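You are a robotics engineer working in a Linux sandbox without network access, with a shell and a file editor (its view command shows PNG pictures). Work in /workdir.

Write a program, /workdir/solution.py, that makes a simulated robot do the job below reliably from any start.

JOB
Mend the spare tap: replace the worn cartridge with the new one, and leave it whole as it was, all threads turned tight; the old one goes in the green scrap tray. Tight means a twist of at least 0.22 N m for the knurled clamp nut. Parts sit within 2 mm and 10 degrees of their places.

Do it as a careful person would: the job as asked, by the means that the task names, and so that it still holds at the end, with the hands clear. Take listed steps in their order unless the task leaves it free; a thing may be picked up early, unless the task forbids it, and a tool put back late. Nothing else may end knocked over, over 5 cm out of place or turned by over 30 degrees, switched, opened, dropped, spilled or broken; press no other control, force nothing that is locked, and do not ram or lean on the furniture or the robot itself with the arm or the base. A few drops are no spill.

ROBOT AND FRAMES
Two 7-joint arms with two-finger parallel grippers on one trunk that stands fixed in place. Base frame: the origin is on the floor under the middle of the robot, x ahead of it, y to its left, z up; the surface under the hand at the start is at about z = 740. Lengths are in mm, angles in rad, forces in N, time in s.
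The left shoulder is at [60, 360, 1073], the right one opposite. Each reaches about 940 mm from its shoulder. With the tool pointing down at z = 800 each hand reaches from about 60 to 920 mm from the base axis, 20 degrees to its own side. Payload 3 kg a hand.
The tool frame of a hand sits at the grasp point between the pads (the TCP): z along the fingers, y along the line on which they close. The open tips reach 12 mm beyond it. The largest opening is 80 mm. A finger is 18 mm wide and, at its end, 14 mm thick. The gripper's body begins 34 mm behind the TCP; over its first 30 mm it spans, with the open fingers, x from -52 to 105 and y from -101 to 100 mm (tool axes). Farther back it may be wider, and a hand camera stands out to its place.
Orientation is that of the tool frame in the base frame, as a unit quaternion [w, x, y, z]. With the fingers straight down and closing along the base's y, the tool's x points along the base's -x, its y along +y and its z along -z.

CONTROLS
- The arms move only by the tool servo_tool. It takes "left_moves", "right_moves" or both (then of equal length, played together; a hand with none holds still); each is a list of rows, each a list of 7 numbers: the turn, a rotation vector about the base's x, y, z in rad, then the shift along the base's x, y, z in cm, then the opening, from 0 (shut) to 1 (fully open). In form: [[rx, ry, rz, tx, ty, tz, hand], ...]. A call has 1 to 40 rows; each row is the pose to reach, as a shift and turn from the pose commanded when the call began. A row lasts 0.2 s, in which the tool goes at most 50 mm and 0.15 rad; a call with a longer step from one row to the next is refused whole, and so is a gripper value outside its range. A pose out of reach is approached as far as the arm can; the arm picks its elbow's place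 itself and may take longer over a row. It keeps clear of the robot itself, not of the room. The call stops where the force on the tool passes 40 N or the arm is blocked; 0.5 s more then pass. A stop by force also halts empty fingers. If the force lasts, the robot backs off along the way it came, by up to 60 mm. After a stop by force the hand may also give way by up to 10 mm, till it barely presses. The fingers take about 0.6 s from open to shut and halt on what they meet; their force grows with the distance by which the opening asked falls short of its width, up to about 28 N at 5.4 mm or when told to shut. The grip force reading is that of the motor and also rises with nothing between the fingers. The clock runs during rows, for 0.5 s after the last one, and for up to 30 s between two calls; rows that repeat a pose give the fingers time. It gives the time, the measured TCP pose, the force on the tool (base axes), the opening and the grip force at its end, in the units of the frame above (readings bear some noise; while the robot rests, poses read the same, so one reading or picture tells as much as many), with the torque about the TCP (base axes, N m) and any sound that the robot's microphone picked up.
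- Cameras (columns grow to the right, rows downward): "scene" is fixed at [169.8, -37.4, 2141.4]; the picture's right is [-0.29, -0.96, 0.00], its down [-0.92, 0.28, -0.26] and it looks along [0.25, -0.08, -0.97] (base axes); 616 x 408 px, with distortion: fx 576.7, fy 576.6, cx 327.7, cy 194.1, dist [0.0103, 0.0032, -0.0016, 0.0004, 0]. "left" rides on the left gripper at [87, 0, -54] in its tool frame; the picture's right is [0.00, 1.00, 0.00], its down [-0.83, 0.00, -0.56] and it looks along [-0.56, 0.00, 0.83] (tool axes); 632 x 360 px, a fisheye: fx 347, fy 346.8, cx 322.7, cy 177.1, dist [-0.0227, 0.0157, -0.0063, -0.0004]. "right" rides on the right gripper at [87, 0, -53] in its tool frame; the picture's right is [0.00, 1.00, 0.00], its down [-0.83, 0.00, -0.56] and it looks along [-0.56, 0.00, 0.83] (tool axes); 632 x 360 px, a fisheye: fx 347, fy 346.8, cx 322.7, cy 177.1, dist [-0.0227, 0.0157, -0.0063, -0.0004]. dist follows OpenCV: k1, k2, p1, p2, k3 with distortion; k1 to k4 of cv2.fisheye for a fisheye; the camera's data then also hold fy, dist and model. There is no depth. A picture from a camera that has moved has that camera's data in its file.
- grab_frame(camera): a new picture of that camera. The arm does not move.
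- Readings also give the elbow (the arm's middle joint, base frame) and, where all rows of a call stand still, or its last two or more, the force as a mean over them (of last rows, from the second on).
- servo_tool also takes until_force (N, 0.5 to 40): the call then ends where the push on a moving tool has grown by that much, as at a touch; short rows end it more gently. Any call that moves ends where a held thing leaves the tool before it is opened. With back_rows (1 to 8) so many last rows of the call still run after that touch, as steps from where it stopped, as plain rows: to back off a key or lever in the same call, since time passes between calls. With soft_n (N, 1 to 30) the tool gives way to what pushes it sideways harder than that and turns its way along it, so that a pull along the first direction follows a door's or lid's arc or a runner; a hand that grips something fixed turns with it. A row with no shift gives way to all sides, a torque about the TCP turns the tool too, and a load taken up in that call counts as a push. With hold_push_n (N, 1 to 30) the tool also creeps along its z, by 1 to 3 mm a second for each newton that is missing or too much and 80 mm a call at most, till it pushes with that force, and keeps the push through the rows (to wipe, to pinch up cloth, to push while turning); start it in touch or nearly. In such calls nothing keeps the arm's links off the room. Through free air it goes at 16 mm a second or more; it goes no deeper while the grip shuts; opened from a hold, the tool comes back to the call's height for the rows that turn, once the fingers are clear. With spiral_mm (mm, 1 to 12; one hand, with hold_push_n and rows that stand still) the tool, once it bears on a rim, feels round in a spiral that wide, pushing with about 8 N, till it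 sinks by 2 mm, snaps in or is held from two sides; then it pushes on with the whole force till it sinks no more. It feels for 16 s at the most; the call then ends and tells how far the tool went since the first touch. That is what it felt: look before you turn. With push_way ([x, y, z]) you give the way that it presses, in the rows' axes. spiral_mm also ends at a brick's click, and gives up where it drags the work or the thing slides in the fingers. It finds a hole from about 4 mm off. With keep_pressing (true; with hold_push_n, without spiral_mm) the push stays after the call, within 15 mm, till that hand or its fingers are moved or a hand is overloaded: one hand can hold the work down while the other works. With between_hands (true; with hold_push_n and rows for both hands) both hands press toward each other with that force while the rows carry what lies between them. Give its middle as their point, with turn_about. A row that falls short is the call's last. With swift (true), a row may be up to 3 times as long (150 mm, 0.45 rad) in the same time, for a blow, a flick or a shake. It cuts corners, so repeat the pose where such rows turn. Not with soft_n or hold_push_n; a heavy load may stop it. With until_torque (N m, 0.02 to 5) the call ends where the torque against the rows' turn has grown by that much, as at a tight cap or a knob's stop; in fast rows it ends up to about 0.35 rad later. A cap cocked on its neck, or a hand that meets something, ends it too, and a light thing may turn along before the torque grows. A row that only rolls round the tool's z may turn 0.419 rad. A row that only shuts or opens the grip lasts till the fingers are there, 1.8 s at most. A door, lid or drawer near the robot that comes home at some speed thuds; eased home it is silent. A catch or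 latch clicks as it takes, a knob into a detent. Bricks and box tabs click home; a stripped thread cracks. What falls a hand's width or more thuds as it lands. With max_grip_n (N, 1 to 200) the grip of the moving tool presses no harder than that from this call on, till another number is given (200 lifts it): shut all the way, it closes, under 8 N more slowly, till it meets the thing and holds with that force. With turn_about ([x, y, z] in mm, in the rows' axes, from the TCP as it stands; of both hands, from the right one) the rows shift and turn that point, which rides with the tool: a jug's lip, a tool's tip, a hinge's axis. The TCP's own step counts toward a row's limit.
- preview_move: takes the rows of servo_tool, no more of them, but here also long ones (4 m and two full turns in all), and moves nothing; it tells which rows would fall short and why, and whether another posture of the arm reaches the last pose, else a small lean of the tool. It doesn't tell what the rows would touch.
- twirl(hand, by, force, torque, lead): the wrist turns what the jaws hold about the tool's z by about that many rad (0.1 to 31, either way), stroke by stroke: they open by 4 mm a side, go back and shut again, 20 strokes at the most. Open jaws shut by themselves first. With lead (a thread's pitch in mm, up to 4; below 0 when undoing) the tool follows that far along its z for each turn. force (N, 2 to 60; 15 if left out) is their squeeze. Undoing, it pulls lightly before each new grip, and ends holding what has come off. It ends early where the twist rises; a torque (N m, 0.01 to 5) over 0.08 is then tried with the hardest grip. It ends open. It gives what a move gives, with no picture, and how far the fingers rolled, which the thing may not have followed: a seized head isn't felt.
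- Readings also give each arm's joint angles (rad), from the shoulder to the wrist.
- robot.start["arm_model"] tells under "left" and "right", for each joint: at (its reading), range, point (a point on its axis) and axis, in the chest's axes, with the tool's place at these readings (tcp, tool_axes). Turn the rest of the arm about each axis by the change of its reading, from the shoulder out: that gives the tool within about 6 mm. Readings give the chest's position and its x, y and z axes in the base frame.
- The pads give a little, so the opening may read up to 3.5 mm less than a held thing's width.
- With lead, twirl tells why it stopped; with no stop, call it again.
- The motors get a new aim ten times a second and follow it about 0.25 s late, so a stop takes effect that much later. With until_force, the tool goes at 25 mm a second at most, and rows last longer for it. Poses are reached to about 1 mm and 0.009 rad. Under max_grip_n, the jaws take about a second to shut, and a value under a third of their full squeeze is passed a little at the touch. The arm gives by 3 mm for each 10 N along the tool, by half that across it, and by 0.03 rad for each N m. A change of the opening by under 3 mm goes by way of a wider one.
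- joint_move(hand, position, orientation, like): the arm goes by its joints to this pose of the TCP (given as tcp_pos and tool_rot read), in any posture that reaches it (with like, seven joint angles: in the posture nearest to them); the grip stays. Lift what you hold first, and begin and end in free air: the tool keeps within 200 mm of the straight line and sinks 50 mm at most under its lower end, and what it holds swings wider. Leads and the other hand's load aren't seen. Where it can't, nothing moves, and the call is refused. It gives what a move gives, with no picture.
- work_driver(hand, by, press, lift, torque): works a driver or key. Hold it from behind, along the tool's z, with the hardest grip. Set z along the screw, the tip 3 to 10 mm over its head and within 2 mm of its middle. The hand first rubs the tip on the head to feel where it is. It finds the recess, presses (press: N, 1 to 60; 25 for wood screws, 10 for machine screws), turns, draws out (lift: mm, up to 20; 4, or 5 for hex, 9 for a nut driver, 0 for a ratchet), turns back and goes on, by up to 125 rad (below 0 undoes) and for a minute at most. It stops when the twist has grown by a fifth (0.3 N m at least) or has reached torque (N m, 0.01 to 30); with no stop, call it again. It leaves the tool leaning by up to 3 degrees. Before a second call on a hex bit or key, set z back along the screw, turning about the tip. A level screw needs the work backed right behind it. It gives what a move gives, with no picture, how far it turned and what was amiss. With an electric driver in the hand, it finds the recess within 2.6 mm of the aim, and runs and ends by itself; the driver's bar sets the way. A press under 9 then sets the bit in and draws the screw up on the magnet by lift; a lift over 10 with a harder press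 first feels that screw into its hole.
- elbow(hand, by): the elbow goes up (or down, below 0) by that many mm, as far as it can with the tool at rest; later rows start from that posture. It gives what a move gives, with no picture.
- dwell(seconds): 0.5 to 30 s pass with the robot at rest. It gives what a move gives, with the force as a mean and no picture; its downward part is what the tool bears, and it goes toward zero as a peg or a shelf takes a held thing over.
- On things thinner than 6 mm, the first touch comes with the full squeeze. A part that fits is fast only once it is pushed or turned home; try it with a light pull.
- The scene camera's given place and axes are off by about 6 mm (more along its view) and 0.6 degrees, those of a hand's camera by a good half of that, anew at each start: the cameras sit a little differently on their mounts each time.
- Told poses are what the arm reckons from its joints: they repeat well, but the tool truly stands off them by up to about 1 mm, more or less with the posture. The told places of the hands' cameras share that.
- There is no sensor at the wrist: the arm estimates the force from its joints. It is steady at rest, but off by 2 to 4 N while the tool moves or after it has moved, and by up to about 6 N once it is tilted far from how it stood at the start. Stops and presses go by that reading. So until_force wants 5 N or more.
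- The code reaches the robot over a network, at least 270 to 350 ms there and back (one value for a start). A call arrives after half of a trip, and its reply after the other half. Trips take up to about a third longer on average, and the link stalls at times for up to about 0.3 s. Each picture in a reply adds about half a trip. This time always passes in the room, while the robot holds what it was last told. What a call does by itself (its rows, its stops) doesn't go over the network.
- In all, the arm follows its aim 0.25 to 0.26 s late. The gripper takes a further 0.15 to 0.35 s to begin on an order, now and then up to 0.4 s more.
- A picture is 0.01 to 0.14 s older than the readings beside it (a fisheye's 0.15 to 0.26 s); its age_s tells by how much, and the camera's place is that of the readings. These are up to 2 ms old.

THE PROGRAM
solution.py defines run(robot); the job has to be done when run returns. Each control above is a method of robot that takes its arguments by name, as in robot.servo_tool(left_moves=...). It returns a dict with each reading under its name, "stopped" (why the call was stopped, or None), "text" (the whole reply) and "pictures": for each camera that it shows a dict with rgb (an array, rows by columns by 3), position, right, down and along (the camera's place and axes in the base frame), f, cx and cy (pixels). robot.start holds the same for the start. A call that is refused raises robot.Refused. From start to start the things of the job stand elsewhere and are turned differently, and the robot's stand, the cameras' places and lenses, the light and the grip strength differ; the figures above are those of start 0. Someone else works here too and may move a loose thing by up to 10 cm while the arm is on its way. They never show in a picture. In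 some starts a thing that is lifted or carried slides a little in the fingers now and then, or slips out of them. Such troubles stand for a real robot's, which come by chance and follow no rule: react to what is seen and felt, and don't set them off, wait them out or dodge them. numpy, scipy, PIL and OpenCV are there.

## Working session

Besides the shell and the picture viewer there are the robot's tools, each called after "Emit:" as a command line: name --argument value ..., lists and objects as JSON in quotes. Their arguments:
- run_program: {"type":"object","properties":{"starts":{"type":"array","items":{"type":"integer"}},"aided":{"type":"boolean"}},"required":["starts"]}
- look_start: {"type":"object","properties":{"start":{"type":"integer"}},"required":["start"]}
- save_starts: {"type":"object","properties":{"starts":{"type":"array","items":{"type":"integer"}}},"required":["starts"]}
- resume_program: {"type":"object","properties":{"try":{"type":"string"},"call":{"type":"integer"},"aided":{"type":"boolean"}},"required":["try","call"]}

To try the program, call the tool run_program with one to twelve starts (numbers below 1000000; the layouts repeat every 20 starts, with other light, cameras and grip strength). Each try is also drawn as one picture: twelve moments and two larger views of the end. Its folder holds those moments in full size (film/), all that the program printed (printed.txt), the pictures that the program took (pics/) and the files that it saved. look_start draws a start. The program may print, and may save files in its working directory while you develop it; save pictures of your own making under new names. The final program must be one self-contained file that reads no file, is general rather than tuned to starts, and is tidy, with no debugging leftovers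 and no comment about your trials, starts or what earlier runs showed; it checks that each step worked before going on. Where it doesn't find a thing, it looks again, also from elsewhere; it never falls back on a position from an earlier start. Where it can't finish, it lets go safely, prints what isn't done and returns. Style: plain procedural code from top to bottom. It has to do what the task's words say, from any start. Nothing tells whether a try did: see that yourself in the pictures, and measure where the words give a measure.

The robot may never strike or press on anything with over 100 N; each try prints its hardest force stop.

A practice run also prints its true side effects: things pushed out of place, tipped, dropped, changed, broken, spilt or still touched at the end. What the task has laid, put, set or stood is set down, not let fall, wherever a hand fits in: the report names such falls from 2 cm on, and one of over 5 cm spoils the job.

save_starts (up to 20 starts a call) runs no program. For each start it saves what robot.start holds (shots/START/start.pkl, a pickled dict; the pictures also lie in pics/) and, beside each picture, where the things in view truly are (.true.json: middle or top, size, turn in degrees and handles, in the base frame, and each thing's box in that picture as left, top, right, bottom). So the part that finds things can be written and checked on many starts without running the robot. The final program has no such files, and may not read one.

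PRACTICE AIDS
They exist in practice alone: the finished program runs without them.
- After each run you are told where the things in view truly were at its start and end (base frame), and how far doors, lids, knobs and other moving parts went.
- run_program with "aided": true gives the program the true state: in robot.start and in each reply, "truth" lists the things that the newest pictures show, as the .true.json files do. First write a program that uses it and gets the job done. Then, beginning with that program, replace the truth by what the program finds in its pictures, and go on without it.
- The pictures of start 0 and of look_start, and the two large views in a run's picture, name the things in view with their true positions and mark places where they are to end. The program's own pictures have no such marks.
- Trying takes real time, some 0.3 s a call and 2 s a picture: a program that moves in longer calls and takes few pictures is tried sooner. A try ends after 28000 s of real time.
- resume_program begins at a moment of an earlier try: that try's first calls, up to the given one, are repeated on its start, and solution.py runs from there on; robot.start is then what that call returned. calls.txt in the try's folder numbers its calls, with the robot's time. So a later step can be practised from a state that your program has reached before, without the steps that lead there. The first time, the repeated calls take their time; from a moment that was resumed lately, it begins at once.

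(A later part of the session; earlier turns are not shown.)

Emit:
run_program --starts '[310,311,312,313,314,315,316,317,318,319]'

```text
start 310: the program ran to its end; ended at 526 s after 267 calls; force stops 0; side effects: none; picture: runs/051_start310/film.png
truly, at the start (base frame, mm): new cartridge middle [602.0, -148.0, 779.0], turned 116.0 degrees; spare tap lever middle [426.0, -187.0, 902.0], turned -90.0 degrees; brass dome middle [460.0, -187.0, 869.0], turned -90.0 degrees; green scrap tray top [437.0, -18.0, 744.0], turned 2.0 degrees; spare tap body middle [460.0, -225.0, 808.0], turned -90.0 degrees; blue jet middle [385.0, 158.0, 757.0], turned -90.0 degrees; green scrap tray middle [437.0, -18.0, 754.0], turned 2.0 degrees; blue jet middle [425.0, 158.0, 757.0], turned -90.0 degrees; white jet middle [385.0, 203.0, 757.0], turned -90.0 degrees; white jet middle [425.0, 203.0, 757.0], turned -90.0 degrees; jet holder middle [405.0, 203.0, 747.0], turned -90.0 degrees; white jet middle [385.0, 248.0, 757.0], turned -90.0 degrees; knurled hub nut middle [515.0, 128.0, 749.0], turned -90.0 degrees; white jet middle [425.0, 248.0, 757.0], turned -90.0 degrees; salt strainer middle [515.0, 198.0, 756.0], turned -90.0 degrees
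truly, at the end (base frame, mm): new cartridge middle [459.0, -187.0, 868.0], turned 89.0 degrees; spare tap lever middle [426.0, -186.0, 902.0], turned -91.0 degrees; brass dome middle [460.0, -186.0, 869.0], turned -91.0 degrees; worn cartridge middle [438.0, -19.0, 783.0], turned -60.0 degrees; green scrap tray top [437.0, -18.0, 744.0], turned 2.0 degrees; green scrap tray middle [437.0, -18.0, 754.0], turned 2.0 degrees; spare tap body middle [460.0, -225.0, 808.0], turned -90.0 degrees; blue jet middle [425.0, 158.0, 757.0], turned -90.0 degrees; knurled hub nut middle [515.0, 128.0, 749.0], turned -90.0 degrees; blue jet middle [385.0, 158.0, 757.0], turned -90.0 degrees; tap leaflet middle [729.0, -212.0, 888.0], turned -87.0 degrees; white jet middle [425.0, 203.0, 757.0], turned -90.0 degrees; white jet middle [385.0, 203.0, 757.0], turned -90.0 degrees; jet holder middle [405.0, 203.0, 747.0], turned -90.0 degrees; salt strainer middle [515.0, 198.0, 756.0], turned -90.0 degrees; salt cap middle [605.0, 178.0, 756.0], turned -90.0 degrees
ring: it slid in the fingers
The clamp nut holds a twist of 0.37 N m.
The tap is mended.

start 311: the program ran to its end; ended at 561 s after 272 calls; force stops 0; side effects: none; picture: runs/051_start311/film.png
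truly, at the start (base frame, mm): new cartridge middle [663.0, -28.0, 779.0], turned 104.0 degrees; spare tap lever middle [526.0, -187.0, 902.0], turned -90.0 degrees; brass dome middle [560.0, -187.0, 869.0], turned -90.0 degrees; green scrap tray top [515.0, -22.0, 744.0], turned -90.0 degrees; salt cap middle [705.0, 178.0, 756.0], turned -90.0 degrees; knurled hub nut middle [615.0, 128.0, 749.0], turned -90.0 degrees; salt strainer middle [615.0, 198.0, 756.0], turned -90.0 degrees; pump cover middle [705.0, 273.0, 757.0], turned -90.0 degrees; spare tap body middle [560.0, -225.0, 808.0], turned -90.0 degrees; blue jet middle [525.0, 158.0, 757.0], turned -90.0 degrees; white jet middle [525.0, 203.0, 757.0], turned -90.0 degrees; pump impeller middle [615.0, 278.0, 754.0], turned -90.0 degrees; white jet middle [525.0, 248.0, 757.0], turned -90.0 degrees; blue jet middle [485.0, 158.0, 757.0], turned -90.0 degrees; white jet middle [485.0, 203.0, 757.0], turned -90.0 degrees; jet holder middle [505.0, 203.0, 747.0], turned -90.0 degrees
truly, at the end (base frame, mm): new cartridge middle [560.0, -187.0, 868.0], turned 90.0 degrees; spare tap lever middle [527.0, -187.0, 902.0], turned -90.0 degrees; brass dome middle [560.0, -187.0, 869.0], turned -90.0 degrees; worn cartridge middle [515.0, -22.0, 783.0], turned -60.0 degrees; green scrap tray top [515.0, -22.0, 744.0], turned -90.0 degrees; green scrap tray middle [515.0, -22.0, 754.0], turned -90.0 degrees; spare tap body middle [560.0, -225.0, 808.0], turned -90.0 degrees; blue jet middle [525.0, 158.0, 757.0], turned -90.0 degrees; blue jet middle [485.0, 158.0, 757.0], turned -90.0 degrees; knurled hub nut middle [615.0, 128.0, 749.0], turned -90.0 degrees; white jet middle [525.0, 203.0, 757.0], turned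 -90.0 degrees; white jet middle [485.0, 203.0, 757.0], turned -90.0 degrees; tap leaflet middle [831.0, -194.0, 888.0], turned -90.0 degrees; jet holder middle [505.0, 203.0, 747.0], turned -90.0 degrees; salt strainer middle [615.0, 198.0, 756.0], turned -90.0 degrees; salt cap middle [705.0, 178.0, 756.0], turned -90.0 degrees
The clamp nut holds a twist of 0.36 N m.
The tap is mended.

start 312: the program ran to its end; ended at 616 s after 303 calls; force stops 0; side effects: none; picture: runs/051_start312/film.png
truly, at the start (base frame, mm): new cartridge middle [649.0, -181.0, 779.0], turned -128.0 degrees; spare tap lever middle [476.0, -187.0, 902.0], turned -90.0 degrees; brass dome middle [510.0, -187.0, 869.0], turned -90.0 degrees; green scrap tray top [465.0, -22.0, 744.0], turned -90.0 degrees; spare tap body middle [510.0, -225.0, 808.0], turned -90.0 degrees; tap leaflet middle [770.0, -285.0, 888.0], turned -93.0 degrees; green scrap tray middle [465.0, -22.0, 754.0], turned -90.0 degrees; blue jet middle [475.0, 158.0, 757.0], turned -90.0 degrees; blue jet middle [435.0, 158.0, 757.0], turned -90.0 degrees; knurled hub nut middle [565.0, 128.0, 749.0], turned -90.0 degrees; white jet middle [475.0, 203.0, 757.0], turned -90.0 degrees; white jet middle [435.0, 203.0, 757.0], turned -90.0 degrees; jet holder middle [455.0, 203.0, 747.0], turned -90.0 degrees; salt strainer middle [565.0, 198.0, 756.0], turned -90.0 degrees; white jet middle [475.0, 248.0, 757.0], turned -90.0 degrees; white jet middle [435.0, 248.0, 757.0], turned -90.0 degrees
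truly, at the end (base frame, mm): new cartridge middle [510.0, -187.0, 868.0], turned -88.0 degrees; spare tap lever middle [476.0, -188.0, 902.0], turned -88.0 degrees; brass dome middle [509.0, -187.0, 869.0], turned -86.0 degrees; worn cartridge middle [464.0, -23.0, 783.0], turned -60.0 degrees; green scrap tray top [465.0, -22.0, 744.0], turned -90.0 degrees; green scrap tray middle [465.0, -22.0, 754.0], turned -90.0 degrees; spare tap body middle [509.0, -225.0, 808.0], turned -90.0 degrees; blue jet middle [475.0, 158.0, 757.0], turned -90.0 degrees; blue jet middle [435.0, 158.0, 757.0], turned -90.0 degrees; knurled hub nut middle [565.0, 128.0, 749.0], turned -90.0 degrees; white jet middle [475.0, 203.0, 757.0], turned -90.0 degrees; white jet middle [435.0, 203.0, 757.0], turned -90.0 degrees; jet holder middle [455.0, 203.0, 747.0], turned -90.0 degrees; salt strainer middle [565.0, 198.0, 756.0], turned -90.0 degrees; salt cap middle [655.0, 178.0, 756.0], turned -90.0 degrees; white jet middle [475.0, 248.0, 757.0], turned -90.0 degrees
nut: it slipped out of the fingers
ring: it slid in the fingers
nut: it slipped out of the fingers
The clamp nut holds a twist of 0.30 N m.
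The tap is mended.

start 313: the program ran to its end; ended at 568 s after 265 calls; force stops 0; side effects: none; picture: runs/051_start313/film.png
truly, at the start (base frame, mm): new cartridge middle [695.0, 30.0, 779.0], turned -116.0 degrees; spare tap lever middle [526.0, -187.0, 902.0], turned -90.0 degrees; brass dome middle [560.0, -187.0, 869.0], turned -90.0 degrees; green scrap tray top [515.0, -22.0, 744.0], turned -90.0 degrees; blue jet middle [525.0, 158.0, 757.0], turned -90.0 degrees; blue jet middle [485.0, 158.0, 757.0], turned -90.0 degrees; white jet middle [525.0, 203.0, 757.0], turned -90.0 degrees; white jet middle [485.0, 203.0, 757.0], turned -90.0 degrees; jet holder middle [505.0, 203.0, 747.0], turned -90.0 degrees; white jet middle [525.0, 248.0, 757.0], turned -90.0 degrees; white jet middle [485.0, 248.0, 757.0], turned -90.0 degrees; knurled hub nut middle [615.0, 128.0, 749.0], turned -90.0 degrees; salt strainer middle [615.0, 198.0, 756.0], turned -90.0 degrees; green scrap tray middle [515.0, -22.0, 754.0], turned -90.0 degrees; pump impeller middle [615.0, 278.0, 754.0], turned -90.0 degrees; salt cap middle [705.0, 178.0, 756.0], turned -90.0 degrees
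truly, at the end (base frame, mm): new cartridge middle [559.0, -187.0, 868.0], turned -89.0 degrees; spare tap lever middle [526.0, -187.0, 902.0], turned -89.0 degrees; brass dome middle [559.0, -186.0, 869.0], turned -90.0 degrees; worn cartridge middle [514.0, -24.0, 783.0], turned -60.0 degrees; green scrap tray top [515.0, -22.0, 744.0], turned -90.0 degrees; green scrap tray middle [515.0, -22.0, 754.0], turned -90.0 degrees; spare tap body middle [559.0, -225.0, 808.0], turned -90.0 degrees; blue jet middle [525.0, 158.0, 757.0], turned -90.0 degrees; blue jet middle [485.0, 158.0, 757.0], turned -90.0 degrees; tap leaflet middle [813.0, -162.0, 888.0], turned -90.0 degrees; knurled hub nut middle [615.0, 128.0, 749.0], turned -90.0 degrees; white jet middle [525.0, 203.0, 757.0], turned -90.0 degrees; white jet middle [485.0, 203.0, 757.0], turned -90.0 degrees; jet holder middle [505.0, 203.0, 747.0], turned -90.0 degrees; salt strainer middle [615.0, 198.0, 756.0], turned -90.0 degrees; salt cap middle [705.0, 178.0, 756.0], turned -90.0 degrees
The clamp nut holds a twist of 0.24 N m.
The tap is mended.

start 314: the program ran to its end; ended at 563 s after 266 calls; force stops 0; side effects: none; picture: runs/051_start314/film.png
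truly, at the start (base frame, mm): new cartridge middle [589.0, 30.0, 779.0], turned 36.0 degrees; spare tap lever middle [476.0, -187.0, 902.0], turned -90.0 degrees; brass dome middle [510.0, -187.0, 869.0], turned -90.0 degrees; green scrap tray top [465.0, -22.0, 744.0], turned -90.0 degrees; tap leaflet middle [718.0, -266.0, 888.0], turned -80.0 degrees; salt cap middle [655.0, 178.0, 756.0], turned -90.0 degrees; knurled hub nut middle [565.0, 128.0, 749.0], turned -90.0 degrees; salt strainer middle [565.0, 198.0, 756.0], turned -90.0 degrees; spare tap body middle [510.0, -225.0, 808.0], turned -90.0 degrees; blue jet middle [475.0, 158.0, 757.0], turned -90.0 degrees; white jet middle [475.0, 203.0, 757.0], turned -90.0 degrees; blue jet middle [435.0, 158.0, 757.0], turned -90.0 degrees; pump cover middle [655.0, 273.0, 757.0], turned -90.0 degrees; white jet middle [475.0, 248.0, 757.0], turned -90.0 degrees; white jet middle [435.0, 203.0, 757.0], turned -90.0 degrees; jet holder middle [455.0, 203.0, 747.0], turned -90.0 degrees
truly, at the end (base frame, mm): new cartridge middle [510.0, -187.0, 868.0], turned 90.0 degrees; spare tap lever middle [476.0, -187.0, 902.0], turned -90.0 degrees; brass dome middle [510.0, -187.0, 869.0], turned -89.0 degrees; worn cartridge middle [466.0, -22.0, 783.0], turned -60.0 degrees; green scrap tray top [465.0, -22.0, 744.0], turned -90.0 degrees; green scrap tray middle [465.0, -22.0, 754.0], turned -90.0 degrees; spare tap body middle [510.0, -225.0, 808.0], turned -90.0 degrees; blue jet middle [475.0, 158.0, 757.0], turned -90.0 degrees; blue jet middle [435.0, 158.0, 757.0], turned -90.0 degrees; knurled hub nut middle [565.0, 128.0, 749.0], turned -90.0 degrees; tap leaflet middle [718.0, -266.0, 888.0], turned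 -80.0 degrees; white jet middle [475.0, 203.0, 757.0], turned -90.0 degrees; white jet middle [435.0, 203.0, 757.0], turned -90.0 degrees; jet holder middle [455.0, 203.0, 747.0], turned -90.0 degrees; salt strainer middle [565.0, 198.0, 756.0], turned -90.0 degrees; salt cap middle [655.0, 178.0, 756.0], turned -90.0 degrees
The clamp nut holds a twist of 0.37 N m.
The tap is mended.

start 315: the program ran to its end; ended at 558 s after 269 calls; force stops 0; side effects: none; picture: runs/051_start315/film.png
truly, at the start (base frame, mm): new cartridge middle [505.0, -156.0, 779.0], turned -176.0 degrees; spare tap lever middle [576.0, -187.0, 902.0], turned -90.0 degrees; brass dome middle [610.0, -187.0, 869.0], turned -90.0 degrees; green scrap tray top [692.0, -25.0, 744.0], turned -28.0 degrees; spare tap body middle [610.0, -225.0, 808.0], turned -90.0 degrees; blue jet middle [535.0, 158.0, 757.0], turned -90.0 degrees
truly, at the end (base frame, mm): new cartridge middle [609.0, -186.0, 868.0], turned -88.0 degrees; spare tap lever middle [576.0, -187.0, 902.0], turned -88.0 degrees; brass dome middle [609.0, -186.0, 869.0], turned -84.0 degrees; worn cartridge middle [689.0, -26.0, 783.0], turned -60.0 degrees; green scrap tray top [692.0, -25.0, 744.0], turned -28.0 degrees; tap leaflet middle [849.0, -219.0, 888.0], turned -92.0 degrees; green scrap tray middle [692.0, -25.0, 754.0], turned -28.0 degrees; spare tap body middle [609.0, -224.0, 808.0], turned -90.0 degrees; knurled hub nut middle [665.0, 128.0, 749.0], turned -90.0 degrees; blue jet middle [575.0, 158.0, 757.0], turned -90.0 degrees; salt cap middle [755.0, 178.0, 756.0], turned -90.0 degrees; blue jet middle [535.0, 158.0, 757.0], turned -90.0 degrees; salt strainer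 middle [665.0, 198.0, 756.0], turned -90.0 degrees; white jet middle [575.0, 203.0, 757.0], turned -90.0 degrees; white jet middle [535.0, 203.0, 757.0], turned -90.0 degrees; jet holder middle [555.0, 203.0, 747.0], turned -90.0 degrees
ring: it slid in the fingers
The clamp nut holds a twist of 0.26 N m.
The tap is mended.

start 316: the program ran to its end; ended at 224 s after 77 calls; force stops 0; side effects: tp lever on the floor; picture: runs/051_start316/film.png
truly, at the start (base frame, mm): new cartridge middle [634.0, -100.0, 779.0], turned 77.0 degrees; spare tap lever middle [476.0, -287.0, 902.0], turned -90.0 degrees; brass dome middle [510.0, -287.0, 869.0], turned -90.0 degrees; green scrap tray top [465.0, -122.0, 744.0], turned -90.0 degrees; spare tap body middle [510.0, -325.0, 808.0], turned -90.0 degrees; blue jet middle [475.0, 58.0, 757.0], turned -90.0 degrees; blue jet middle [435.0, 58.0, 757.0], turned -90.0 degrees; white jet middle [475.0, 103.0, 757.0], turned -90.0 degrees; tap leaflet middle [731.0, -355.0, 888.0], turned -104.0 degrees; white jet middle [435.0, 103.0, 757.0], turned -90.0 degrees; knurled hub nut middle [565.0, 28.0, 749.0], turned -90.0 degrees; white jet middle [475.0, 148.0, 757.0], turned -90.0 degrees; jet holder middle [455.0, 103.0, 747.0], turned -90.0 degrees; white jet middle [435.0, 148.0, 757.0], turned -90.0 degrees; salt strainer middle [565.0, 98.0, 756.0], turned -90.0 degrees; green scrap tray middle [465.0, -122.0, 754.0], turned -90.0 degrees
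truly, at the end (base frame, mm): new cartridge middle [634.0, -100.0, 779.0], turned 77.0 degrees; spare tap lever middle [146.0, -194.0, 12.0], turned 115.0 degrees; brass dome middle [510.0, -287.0, 869.0], turned -90.0 degrees; worn cartridge middle [510.0, -287.0, 868.0], turned -90.0 degrees; green scrap tray top [465.0, -122.0, 744.0], turned -90.0 degrees; spare tap body middle [510.0, -325.0, 808.0], turned -90.0 degrees; green scrap tray middle [465.0, -122.0, 754.0], turned -90.0 degrees; tap leaflet middle [731.0, -355.0, 888.0], turned -104.0 degrees; blue jet middle [435.0, 58.0, 757.0], turned -90.0 degrees
lever: it slipped out of the fingers
Could not take off the lever: the lever was not found.
Not done: take off the lever; take off the dome; unscrew the clamp nut; take off the thrust ring; put the worn cartridge in the tray; put in the new cartridge; put back the thrust ring; screw the clamp nut tight; put back the dome; put back the lever; see that the worn cartridge is still in the tray

start 317: the program ran to its end; ended at 521 s after 265 calls; force stops 0; side effects: none; picture: runs/051_start317/film.png
truly, at the start (base frame, mm): new cartridge middle [598.0, -86.0, 779.0], turned -100.0 degrees; spare tap lever middle [426.0, -187.0, 902.0], turned -90.0 degrees; brass dome middle [460.0, -187.0, 869.0], turned -90.0 degrees; green scrap tray top [415.0, -22.0, 744.0], turned -90.0 degrees; tap leaflet middle [710.0, -226.0, 888.0], turned -89.0 degrees; spare tap body middle [460.0, -225.0, 808.0], turned -90.0 degrees; salt cap middle [605.0, 178.0, 756.0], turned -90.0 degrees; pump cover middle [605.0, 273.0, 757.0], turned -90.0 degrees; knurled hub nut middle [515.0, 128.0, 749.0], turned -90.0 degrees; salt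 strainer middle [515.0, 198.0, 756.0], turned -90.0 degrees; pump impeller middle [515.0, 278.0, 754.0], turned -90.0 degrees; blue jet middle [425.0, 158.0, 757.0], turned -90.0 degrees; white jet middle [425.0, 203.0, 757.0], turned -90.0 degrees; sump leaflet middle [733.0, 463.0, 888.0], turned -90.0 degrees; white jet middle [425.0, 248.0, 757.0], turned -90.0 degrees
truly, at the end (base frame, mm): new cartridge middle [460.0, -186.0, 868.0], turned -91.0 degrees; spare tap lever middle [426.0, -186.0, 902.0], turned -91.0 degrees; brass dome middle [460.0, -187.0, 869.0], turned -90.0 degrees; worn cartridge middle [414.0, -22.0, 783.0], turned -60.0 degrees; green scrap tray top [415.0, -22.0, 744.0], turned -90.0 degrees; green scrap tray middle [415.0, -22.0, 754.0], turned -90.0 degrees; spare tap body middle [460.0, -225.0, 808.0], turned -90.0 degrees; blue jet middle [425.0, 158.0, 757.0], turned -90.0 degrees; blue jet middle [385.0, 158.0, 757.0], turned -90.0 degrees; knurled hub nut middle [515.0, 128.0, 749.0], turned -90.0 degrees; white jet middle [425.0, 203.0, 757.0], turned -90.0 degrees; white jet middle [385.0, 203.0, 757.0], turned -90.0 degrees; tap leaflet middle [710.0, -226.0, 888.0], turned -89.0 degrees; jet holder middle [405.0, 203.0, 747.0], turned -90.0 degrees; salt strainer middle [515.0, 198.0, 756.0], turned -90.0 degrees; white jet middle [425.0, 248.0, 757.0], turned -90.0 degrees
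The clamp nut holds a twist of 0.44 N m.
The tap is mended.

start 318: the program ran to its end; ended at 972 s after 557 calls; force stops 0; side effects: none; picture: runs/051_start318/film.png
truly, at the start (base frame, mm): new cartridge middle [577.0, 7.0, 779.0], turned -108.0 degrees; spare tap lever middle [426.0, -187.0, 902.0], turned -90.0 degrees; brass dome middle [460.0, -187.0, 869.0], turned -90.0 degrees; green scrap tray top [449.0, 9.0, 744.0], turned 70.0 degrees; tap leaflet middle [652.0, -273.0, 888.0], turned -101.0 degrees; spare tap body middle [460.0, -225.0, 808.0], turned -90.0 degrees; blue jet middle [385.0, 158.0, 757.0], turned -90.0 degrees; green scrap tray middle [449.0, 9.0, 754.0], turned 70.0 degrees; blue jet middle [425.0, 158.0, 757.0], turned -90.0 degrees; white jet middle [385.0, 203.0, 757.0], turned -90.0 degrees; white jet middle [425.0, 203.0, 757.0], turned -90.0 degrees; jet holder middle [405.0, 203.0, 747.0], turned -90.0 degrees; knurled hub nut middle [515.0, 128.0, 749.0], turned -90.0 degrees
truly, at the end (base frame, mm): new cartridge middle [460.0, -187.0, 868.0], turned -88.0 degrees; spare tap lever middle [426.0, -188.0, 902.0], turned -88.0 degrees; brass dome middle [460.0, -186.0, 869.0], turned 137.0 degrees; worn cartridge middle [451.0, 9.0, 783.0], turned -61.0 degrees; green scrap tray top [450.0, 10.0, 744.0], turned 70.0 degrees; green scrap tray middle [450.0, 10.0, 754.0], turned 70.0 degrees; spare tap body middle [460.0, -224.0, 808.0], turned -90.0 degrees; blue jet middle [425.0, 158.0, 757.0], turned -90.0 degrees; knurled hub nut middle [515.0, 128.0, 749.0], turned -90.0 degrees; blue jet middle [385.0, 158.0, 757.0], turned -90.0 degrees; white jet middle [425.0, 203.0, 757.0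], turned -90.0 degrees; white jet middle [385.0, 203.0, 757.0], turned -90.0 degrees; tap leaflet middle [652.0, -273.0, 888.0], turned -101.0 degrees; salt strainer middle [515.0, 198.0, 756.0], turned -90.0 degrees; jet holder middle [405.0, 203.0, 747.0], turned -90.0 degrees; salt cap middle [605.0, 178.0, 756.0], turned -90.0 degrees
The clamp nut holds a twist of 0.30 N m.
dome: it slipped out of the fingers
dome: it slid in the fingers
lever: it slipped out of the fingers
The tap is mended.

start 319: the program ran to its end; ended at 572 s after 266 calls; force stops 0; side effects: none; picture: runs/051_start319/film.png
truly, at the start (base frame, mm): new cartridge middle [633.0, -34.0, 779.0], turned 88.0 degrees; spare tap lever middle [526.0, -187.0, 902.0], turned -90.0 degrees; brass dome middle [560.0, -187.0, 869.0], turned -90.0 degrees; green scrap tray top [515.0, -22.0, 744.0], turned -90.0 degrees; tap leaflet middle [725.0, -305.0, 888.0], turned -95.0 degrees; spare tap body middle [560.0, -225.0, 808.0], turned -90.0 degrees; blue jet middle [485.0, 158.0, 757.0], turned -90.0 degrees; green scrap tray middle [515.0, -22.0, 754.0], turned -90.0 degrees
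truly, at the end (base frame, mm): new cartridge middle [559.0, -187.0, 868.0], turned 92.0 degrees; spare tap lever middle [526.0, -188.0, 902.0], turned -88.0 degrees; brass dome middle [559.0, -187.0, 869.0], turned -90.0 degrees; worn cartridge middle [514.0, -23.0, 783.0], turned -60.0 degrees; green scrap tray top [515.0, -22.0, 744.0], turned -90.0 degrees; green scrap tray middle [515.0, -22.0, 754.0], turned -90.0 degrees; spare tap body middle [559.0, -225.0, 808.0], turned -90.0 degrees; blue jet middle [525.0, 158.0, 757.0], turned -90.0 degrees; blue jet middle [485.0, 158.0, 757.0], turned -90.0 degrees; knurled hub nut middle [615.0, 128.0, 749.0], turned -90.0 degrees; tap leaflet middle [725.0, -305.0, 888.0], turned -95.0 degrees; white jet middle [525.0, 203.0, 757.0], turned -90.0 degrees; white jet middle [485.0, 203.0, 757.0], turned -90.0 degrees; jet holder middle [505.0, 203.0, 747.0], turned -90.0 degrees; salt strainer middle [615.0, 198.0, 756.0], turned -90.0 degrees; salt cap middle [705.0, 178.0, 756.0], turned -90.0 degrees
The clamp nut holds a twist of 0.38 N m.
The tap is mended.
```

```bash
cd /workdir && cmp solution.py dev/solution_v9.py && cmp solution.py runs/051_start316/solution.py && echo same && sed -n 10,40p runs/051_start316/calls.txt | tr '\n' ';'; echo; ls runs/051_start316/pics | head -50; ls runs/051_start316/film
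```

```text
same
10 21.6 s servo_tool;11 21.9 s grab_frame;12 25.0 s servo_tool;13 25.4 s grab_frame;14 33.3 s servo_tool;15 34.6 s servo_tool;16 35.0 s grab_frame;17 38.2 s servo_tool;18 39.9 s servo_tool;19 42.6 s servo_tool;20 44.1 s servo_tool;21 46.2 s servo_tool;22 46.6 s grab_frame;23 49.9 s servo_tool;24 50.3 s grab_frame;25 68.5 s servo_tool;26 70.0 s servo_tool;27 70.4 s grab_frame;28 71.9 s servo_tool;29 75.0 s servo_tool;30 75.3 s grab_frame;31 84.0 s servo_tool;32 86.3 s servo_tool;33 88.6 s servo_tool;34 89.0 s grab_frame;35 93.3 s servo_tool;36 95.1 s servo_tool;37 97.0 s servo_tool;38 98.7 s servo_tool;39 99.2 s grab_frame;40 102.5 s servo_tool;
000_left.json
000_left.png
000_right.json
000_right.png
000_scene.json
000_scene.png
004_right.json
004_right.png
006_right.json
006_right.png
009_right.json
009_right.png
011_right.json
011_right.png
014_right.json
014_right.png
016_right.json
016_right.png
020_right.json
020_right.png
028_right.json
028_right.png
030_right.json
030_right.png
034_right.json
034_right.png
038_right.json
038_right.png
043_right.json
043_right.png
050_right.json
050_right.png
053_right.json
053_right.png
063_right.json
063_right.png
069_right.json
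069_right.png
074_right.json
074_right.png
080_right.json
080_right.png
086_right.json
086_right.png
090_right.json
090_right.png
096_right.json
096_right.png
00_0s.png
01_14s.png
02_33s.png
03_46s.png
04_75s.png
05_89s.png
06_120s.png
07_138s.png
08_154s.png
09_180s.png
10_209s.png
11_224s.png
```

View /workdir/runs/051_start316/film.png

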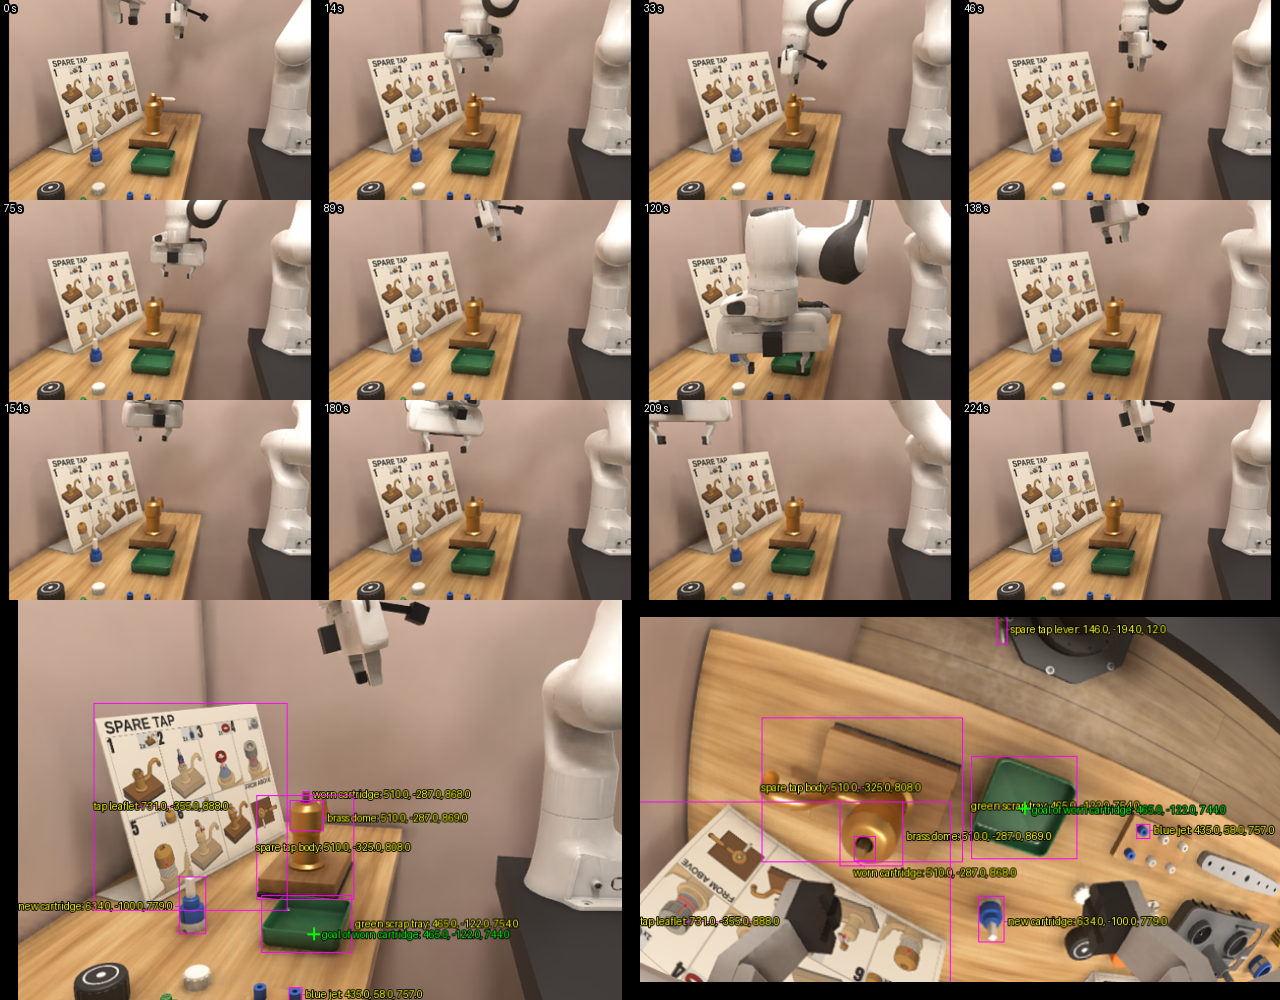

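View /workdir/runs/051_start318/film.png

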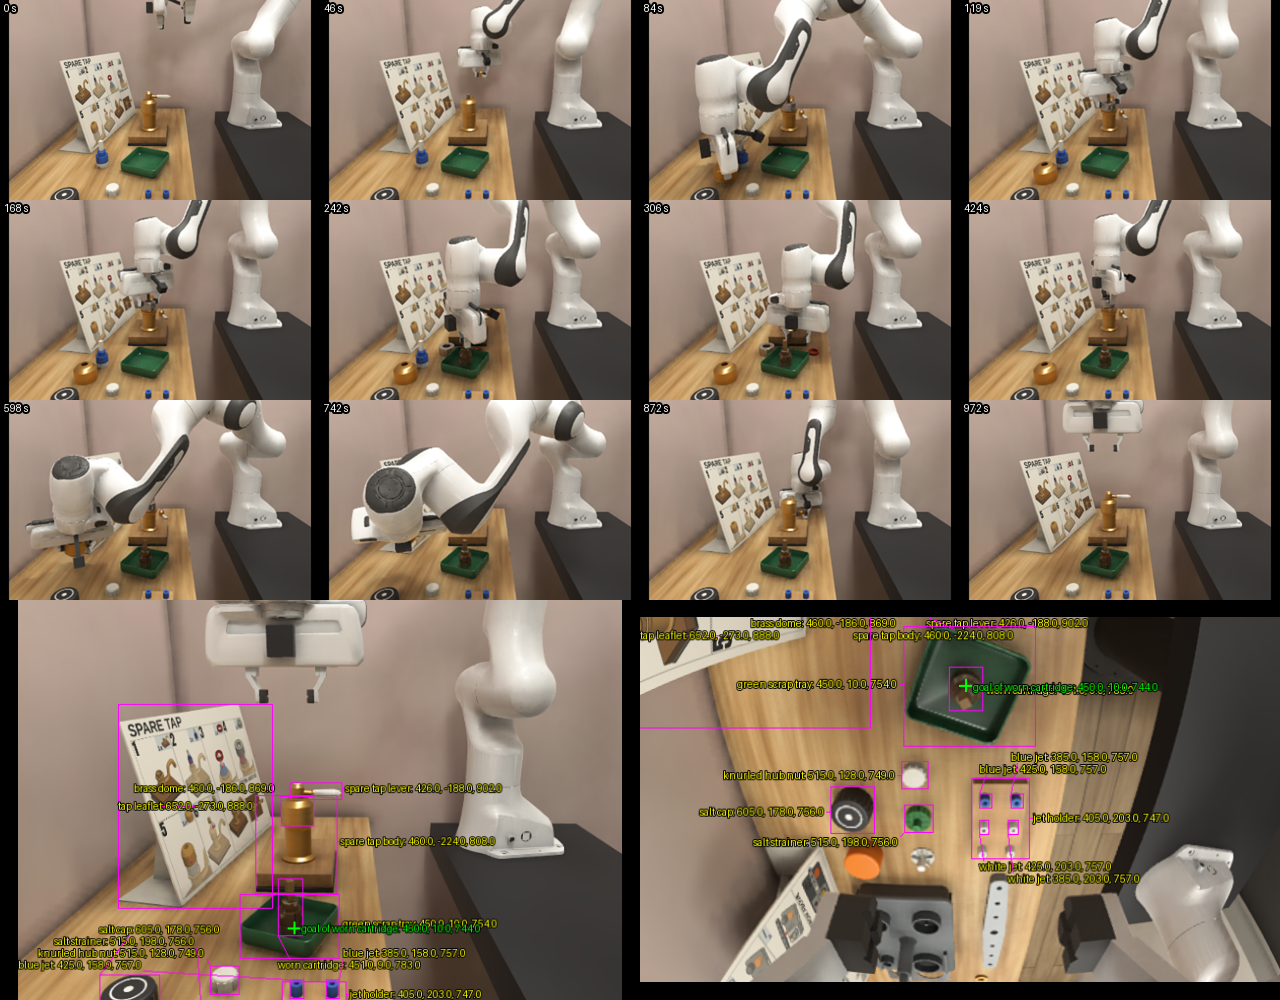

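```bash
cd /workdir && python3 - <<'E'
import glob
from PIL import Image
f=sorted(glob.glob('runs/051_start318/pics/*_right.png'),key=lambda p:int(p.split('/')[-1].split('_')[0]))
print(len(f),[p.split('/')[-1][:-10] for p in f])
pick=f[3:7]+f[-8:]
W=Image.new('RGB',(632*3,360*4))
for i,p in enumerate(pick): W.paste(Image.open(p).convert('RGB'),(632*(i%3),360*(i//3)))
W.save('dev/dome_views.png')
E
grep -n -i "todo\|debug\|trial\|start [0-9]\|open(\|truth" solution.py; awk 'length>120' solution.py | wc -l; for d in runs/049_start3* runs/051_start3*; do echo "$(basename $d): $(grep -c 'slipped out' $d/printed.txt) slips, $(grep -c 'slid in' $d/printed.txt) slides, $(grep -o '0\.[0-9]* N m' $d/printed.txt | tail -1)"; done
```

```text
82 ['000', '003', '006', '009', '011', '014', '016', '020', '025', '029', '036', '041', '046', '050', '057', '060', '112', '116', '122', '125', '130', '133', '139', '142', '147', '150', '156', '159', '164', '167', '177', '181', '185', '188', '192', '196', '205', '211', '215', '219', '223', '230', '234', '238', '241', '248', '300', '304', '308', '312', '314', '330', '334', '408', '443', '451', '453', '460', '464', '499', '508', '511', '516', '521', '530', '535', '540', '543', '547', '551', '555', '561', '567', '572', '580', '582', '590', '594', '597', '604', '607', '610']
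0
049_start300: 0 slips, 0 slides, 0.32 N m
049_start301: 1 slips, 2 slides, 0.41 N m
049_start302: 0 slips, 0 slides, 0.42 N m
049_start303: 0 slips, 0 slides, 0.30 N m
049_start304: 0 slips, 0 slides, 0.42 N m
049_start305: 0 slips, 0 slides, 0.26 N m
049_start306: 0 slips, 0 slides, 0.22 N m
049_start307: 0 slips, 0 slides, 0.25 N m
049_start308: 0 slips, 0 slides, 0.41 N m
049_start309: 1 slips, 0 slides, 0.30 N m
051_start310: 0 slips, 1 slides, 0.37 N m
051_start311: 0 slips, 0 slides, 0.36 N m
051_start312: 2 slips, 1 slides, 0.30 N m
051_start313: 0 slips, 0 slides, 0.24 N m
051_start314: 0 slips, 0 slides, 0.37 N m
051_start315: 0 slips, 1 slides, 0.26 N m
051_start316: 1 slips, 0 slides, 
051_start317: 0 slips, 0 slides, 0.44 N m
051_start318: 2 slips, 1 slides, 0.30 N m
051_start319: 0 slips, 0 slides, 0.38 N m
```

View /workdir/dev/dome_views.png

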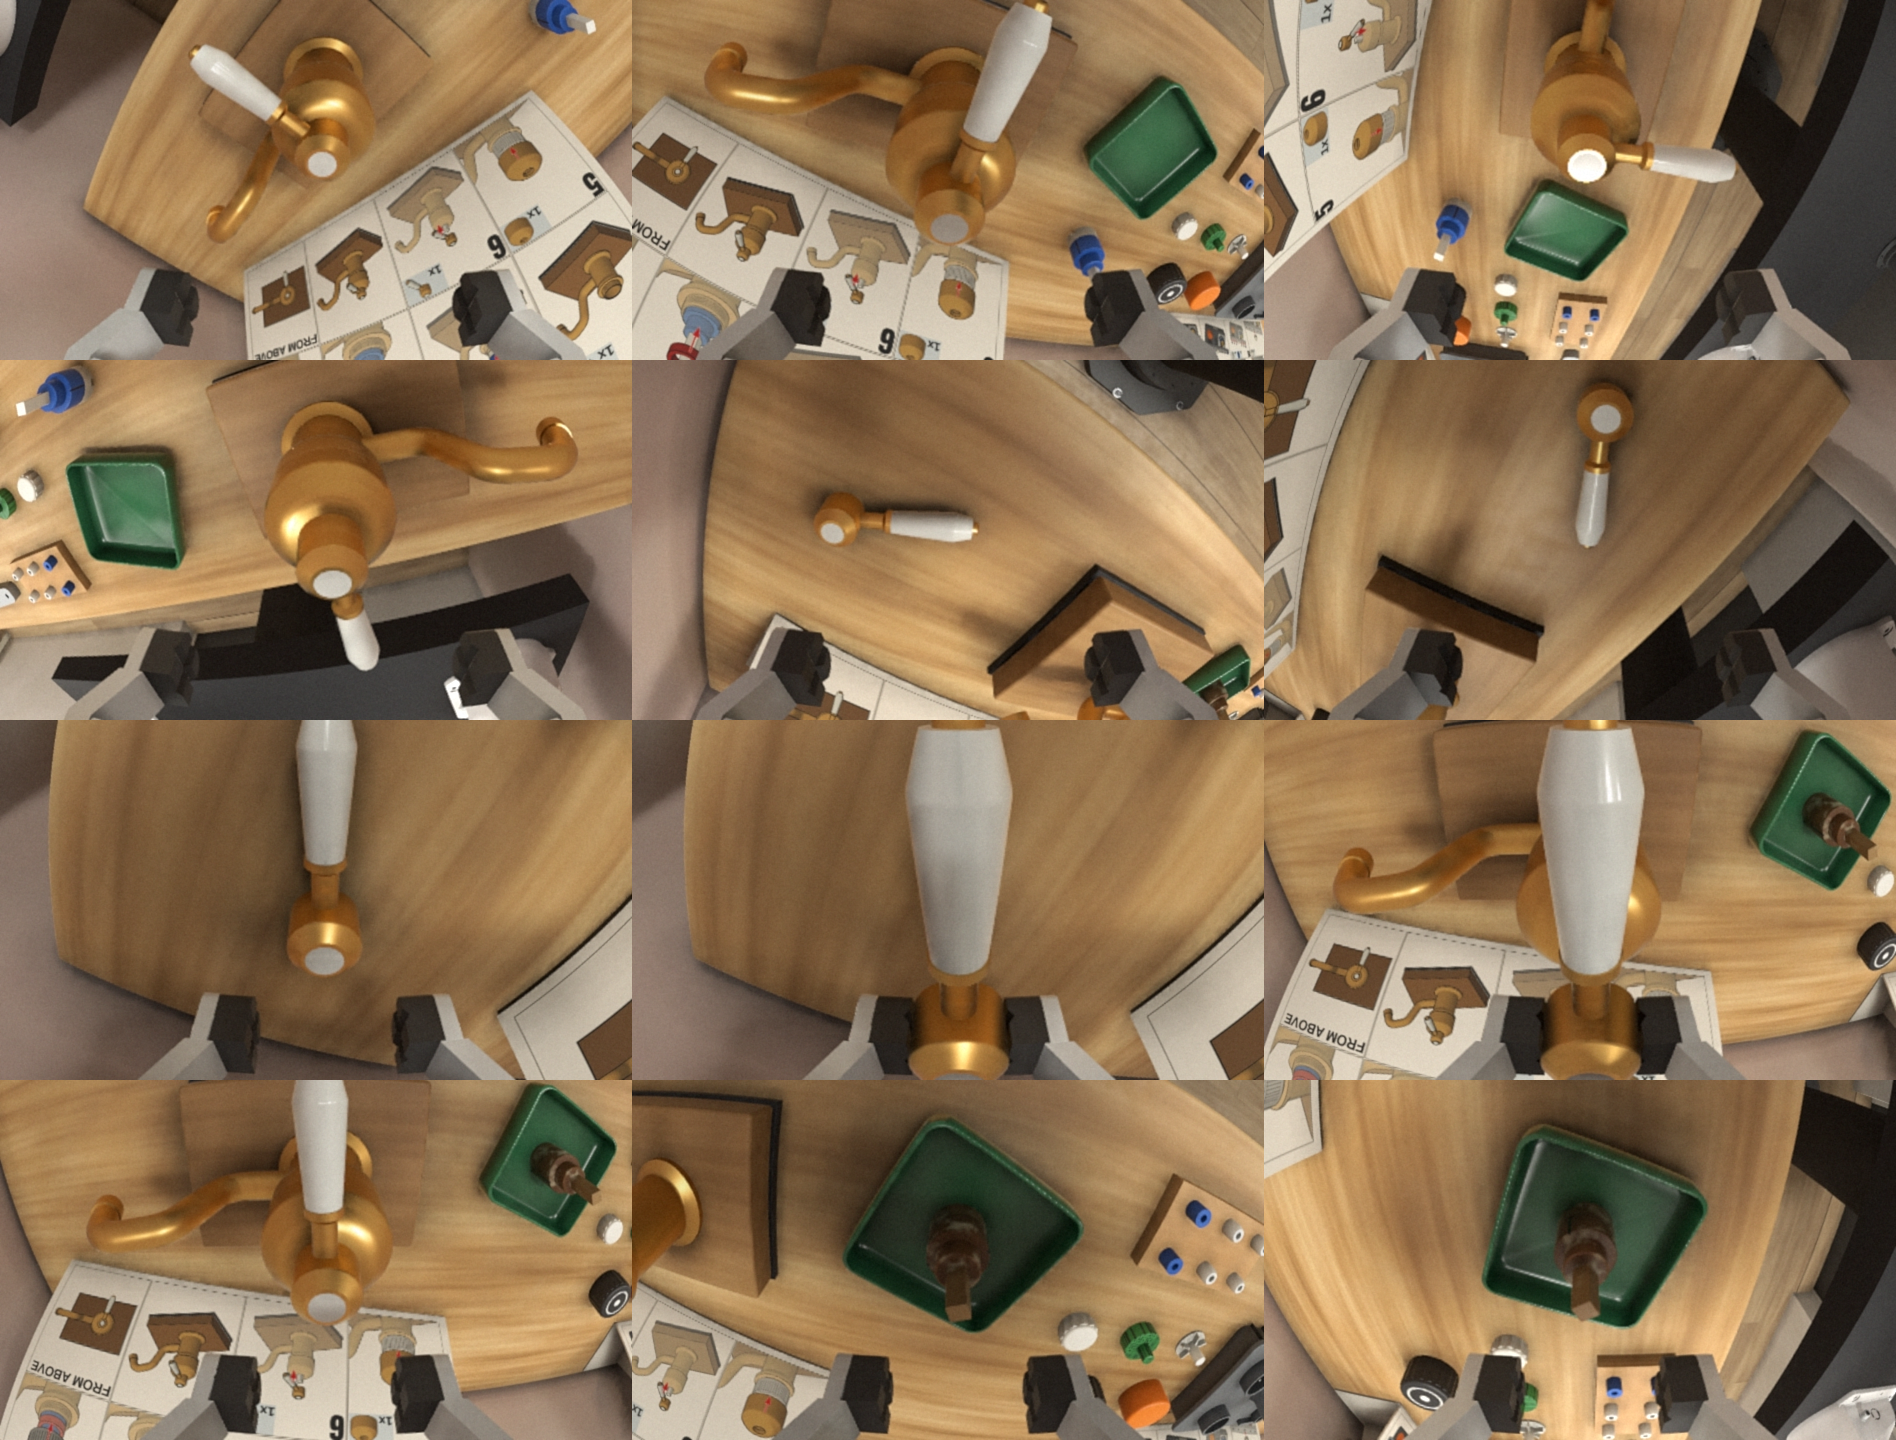

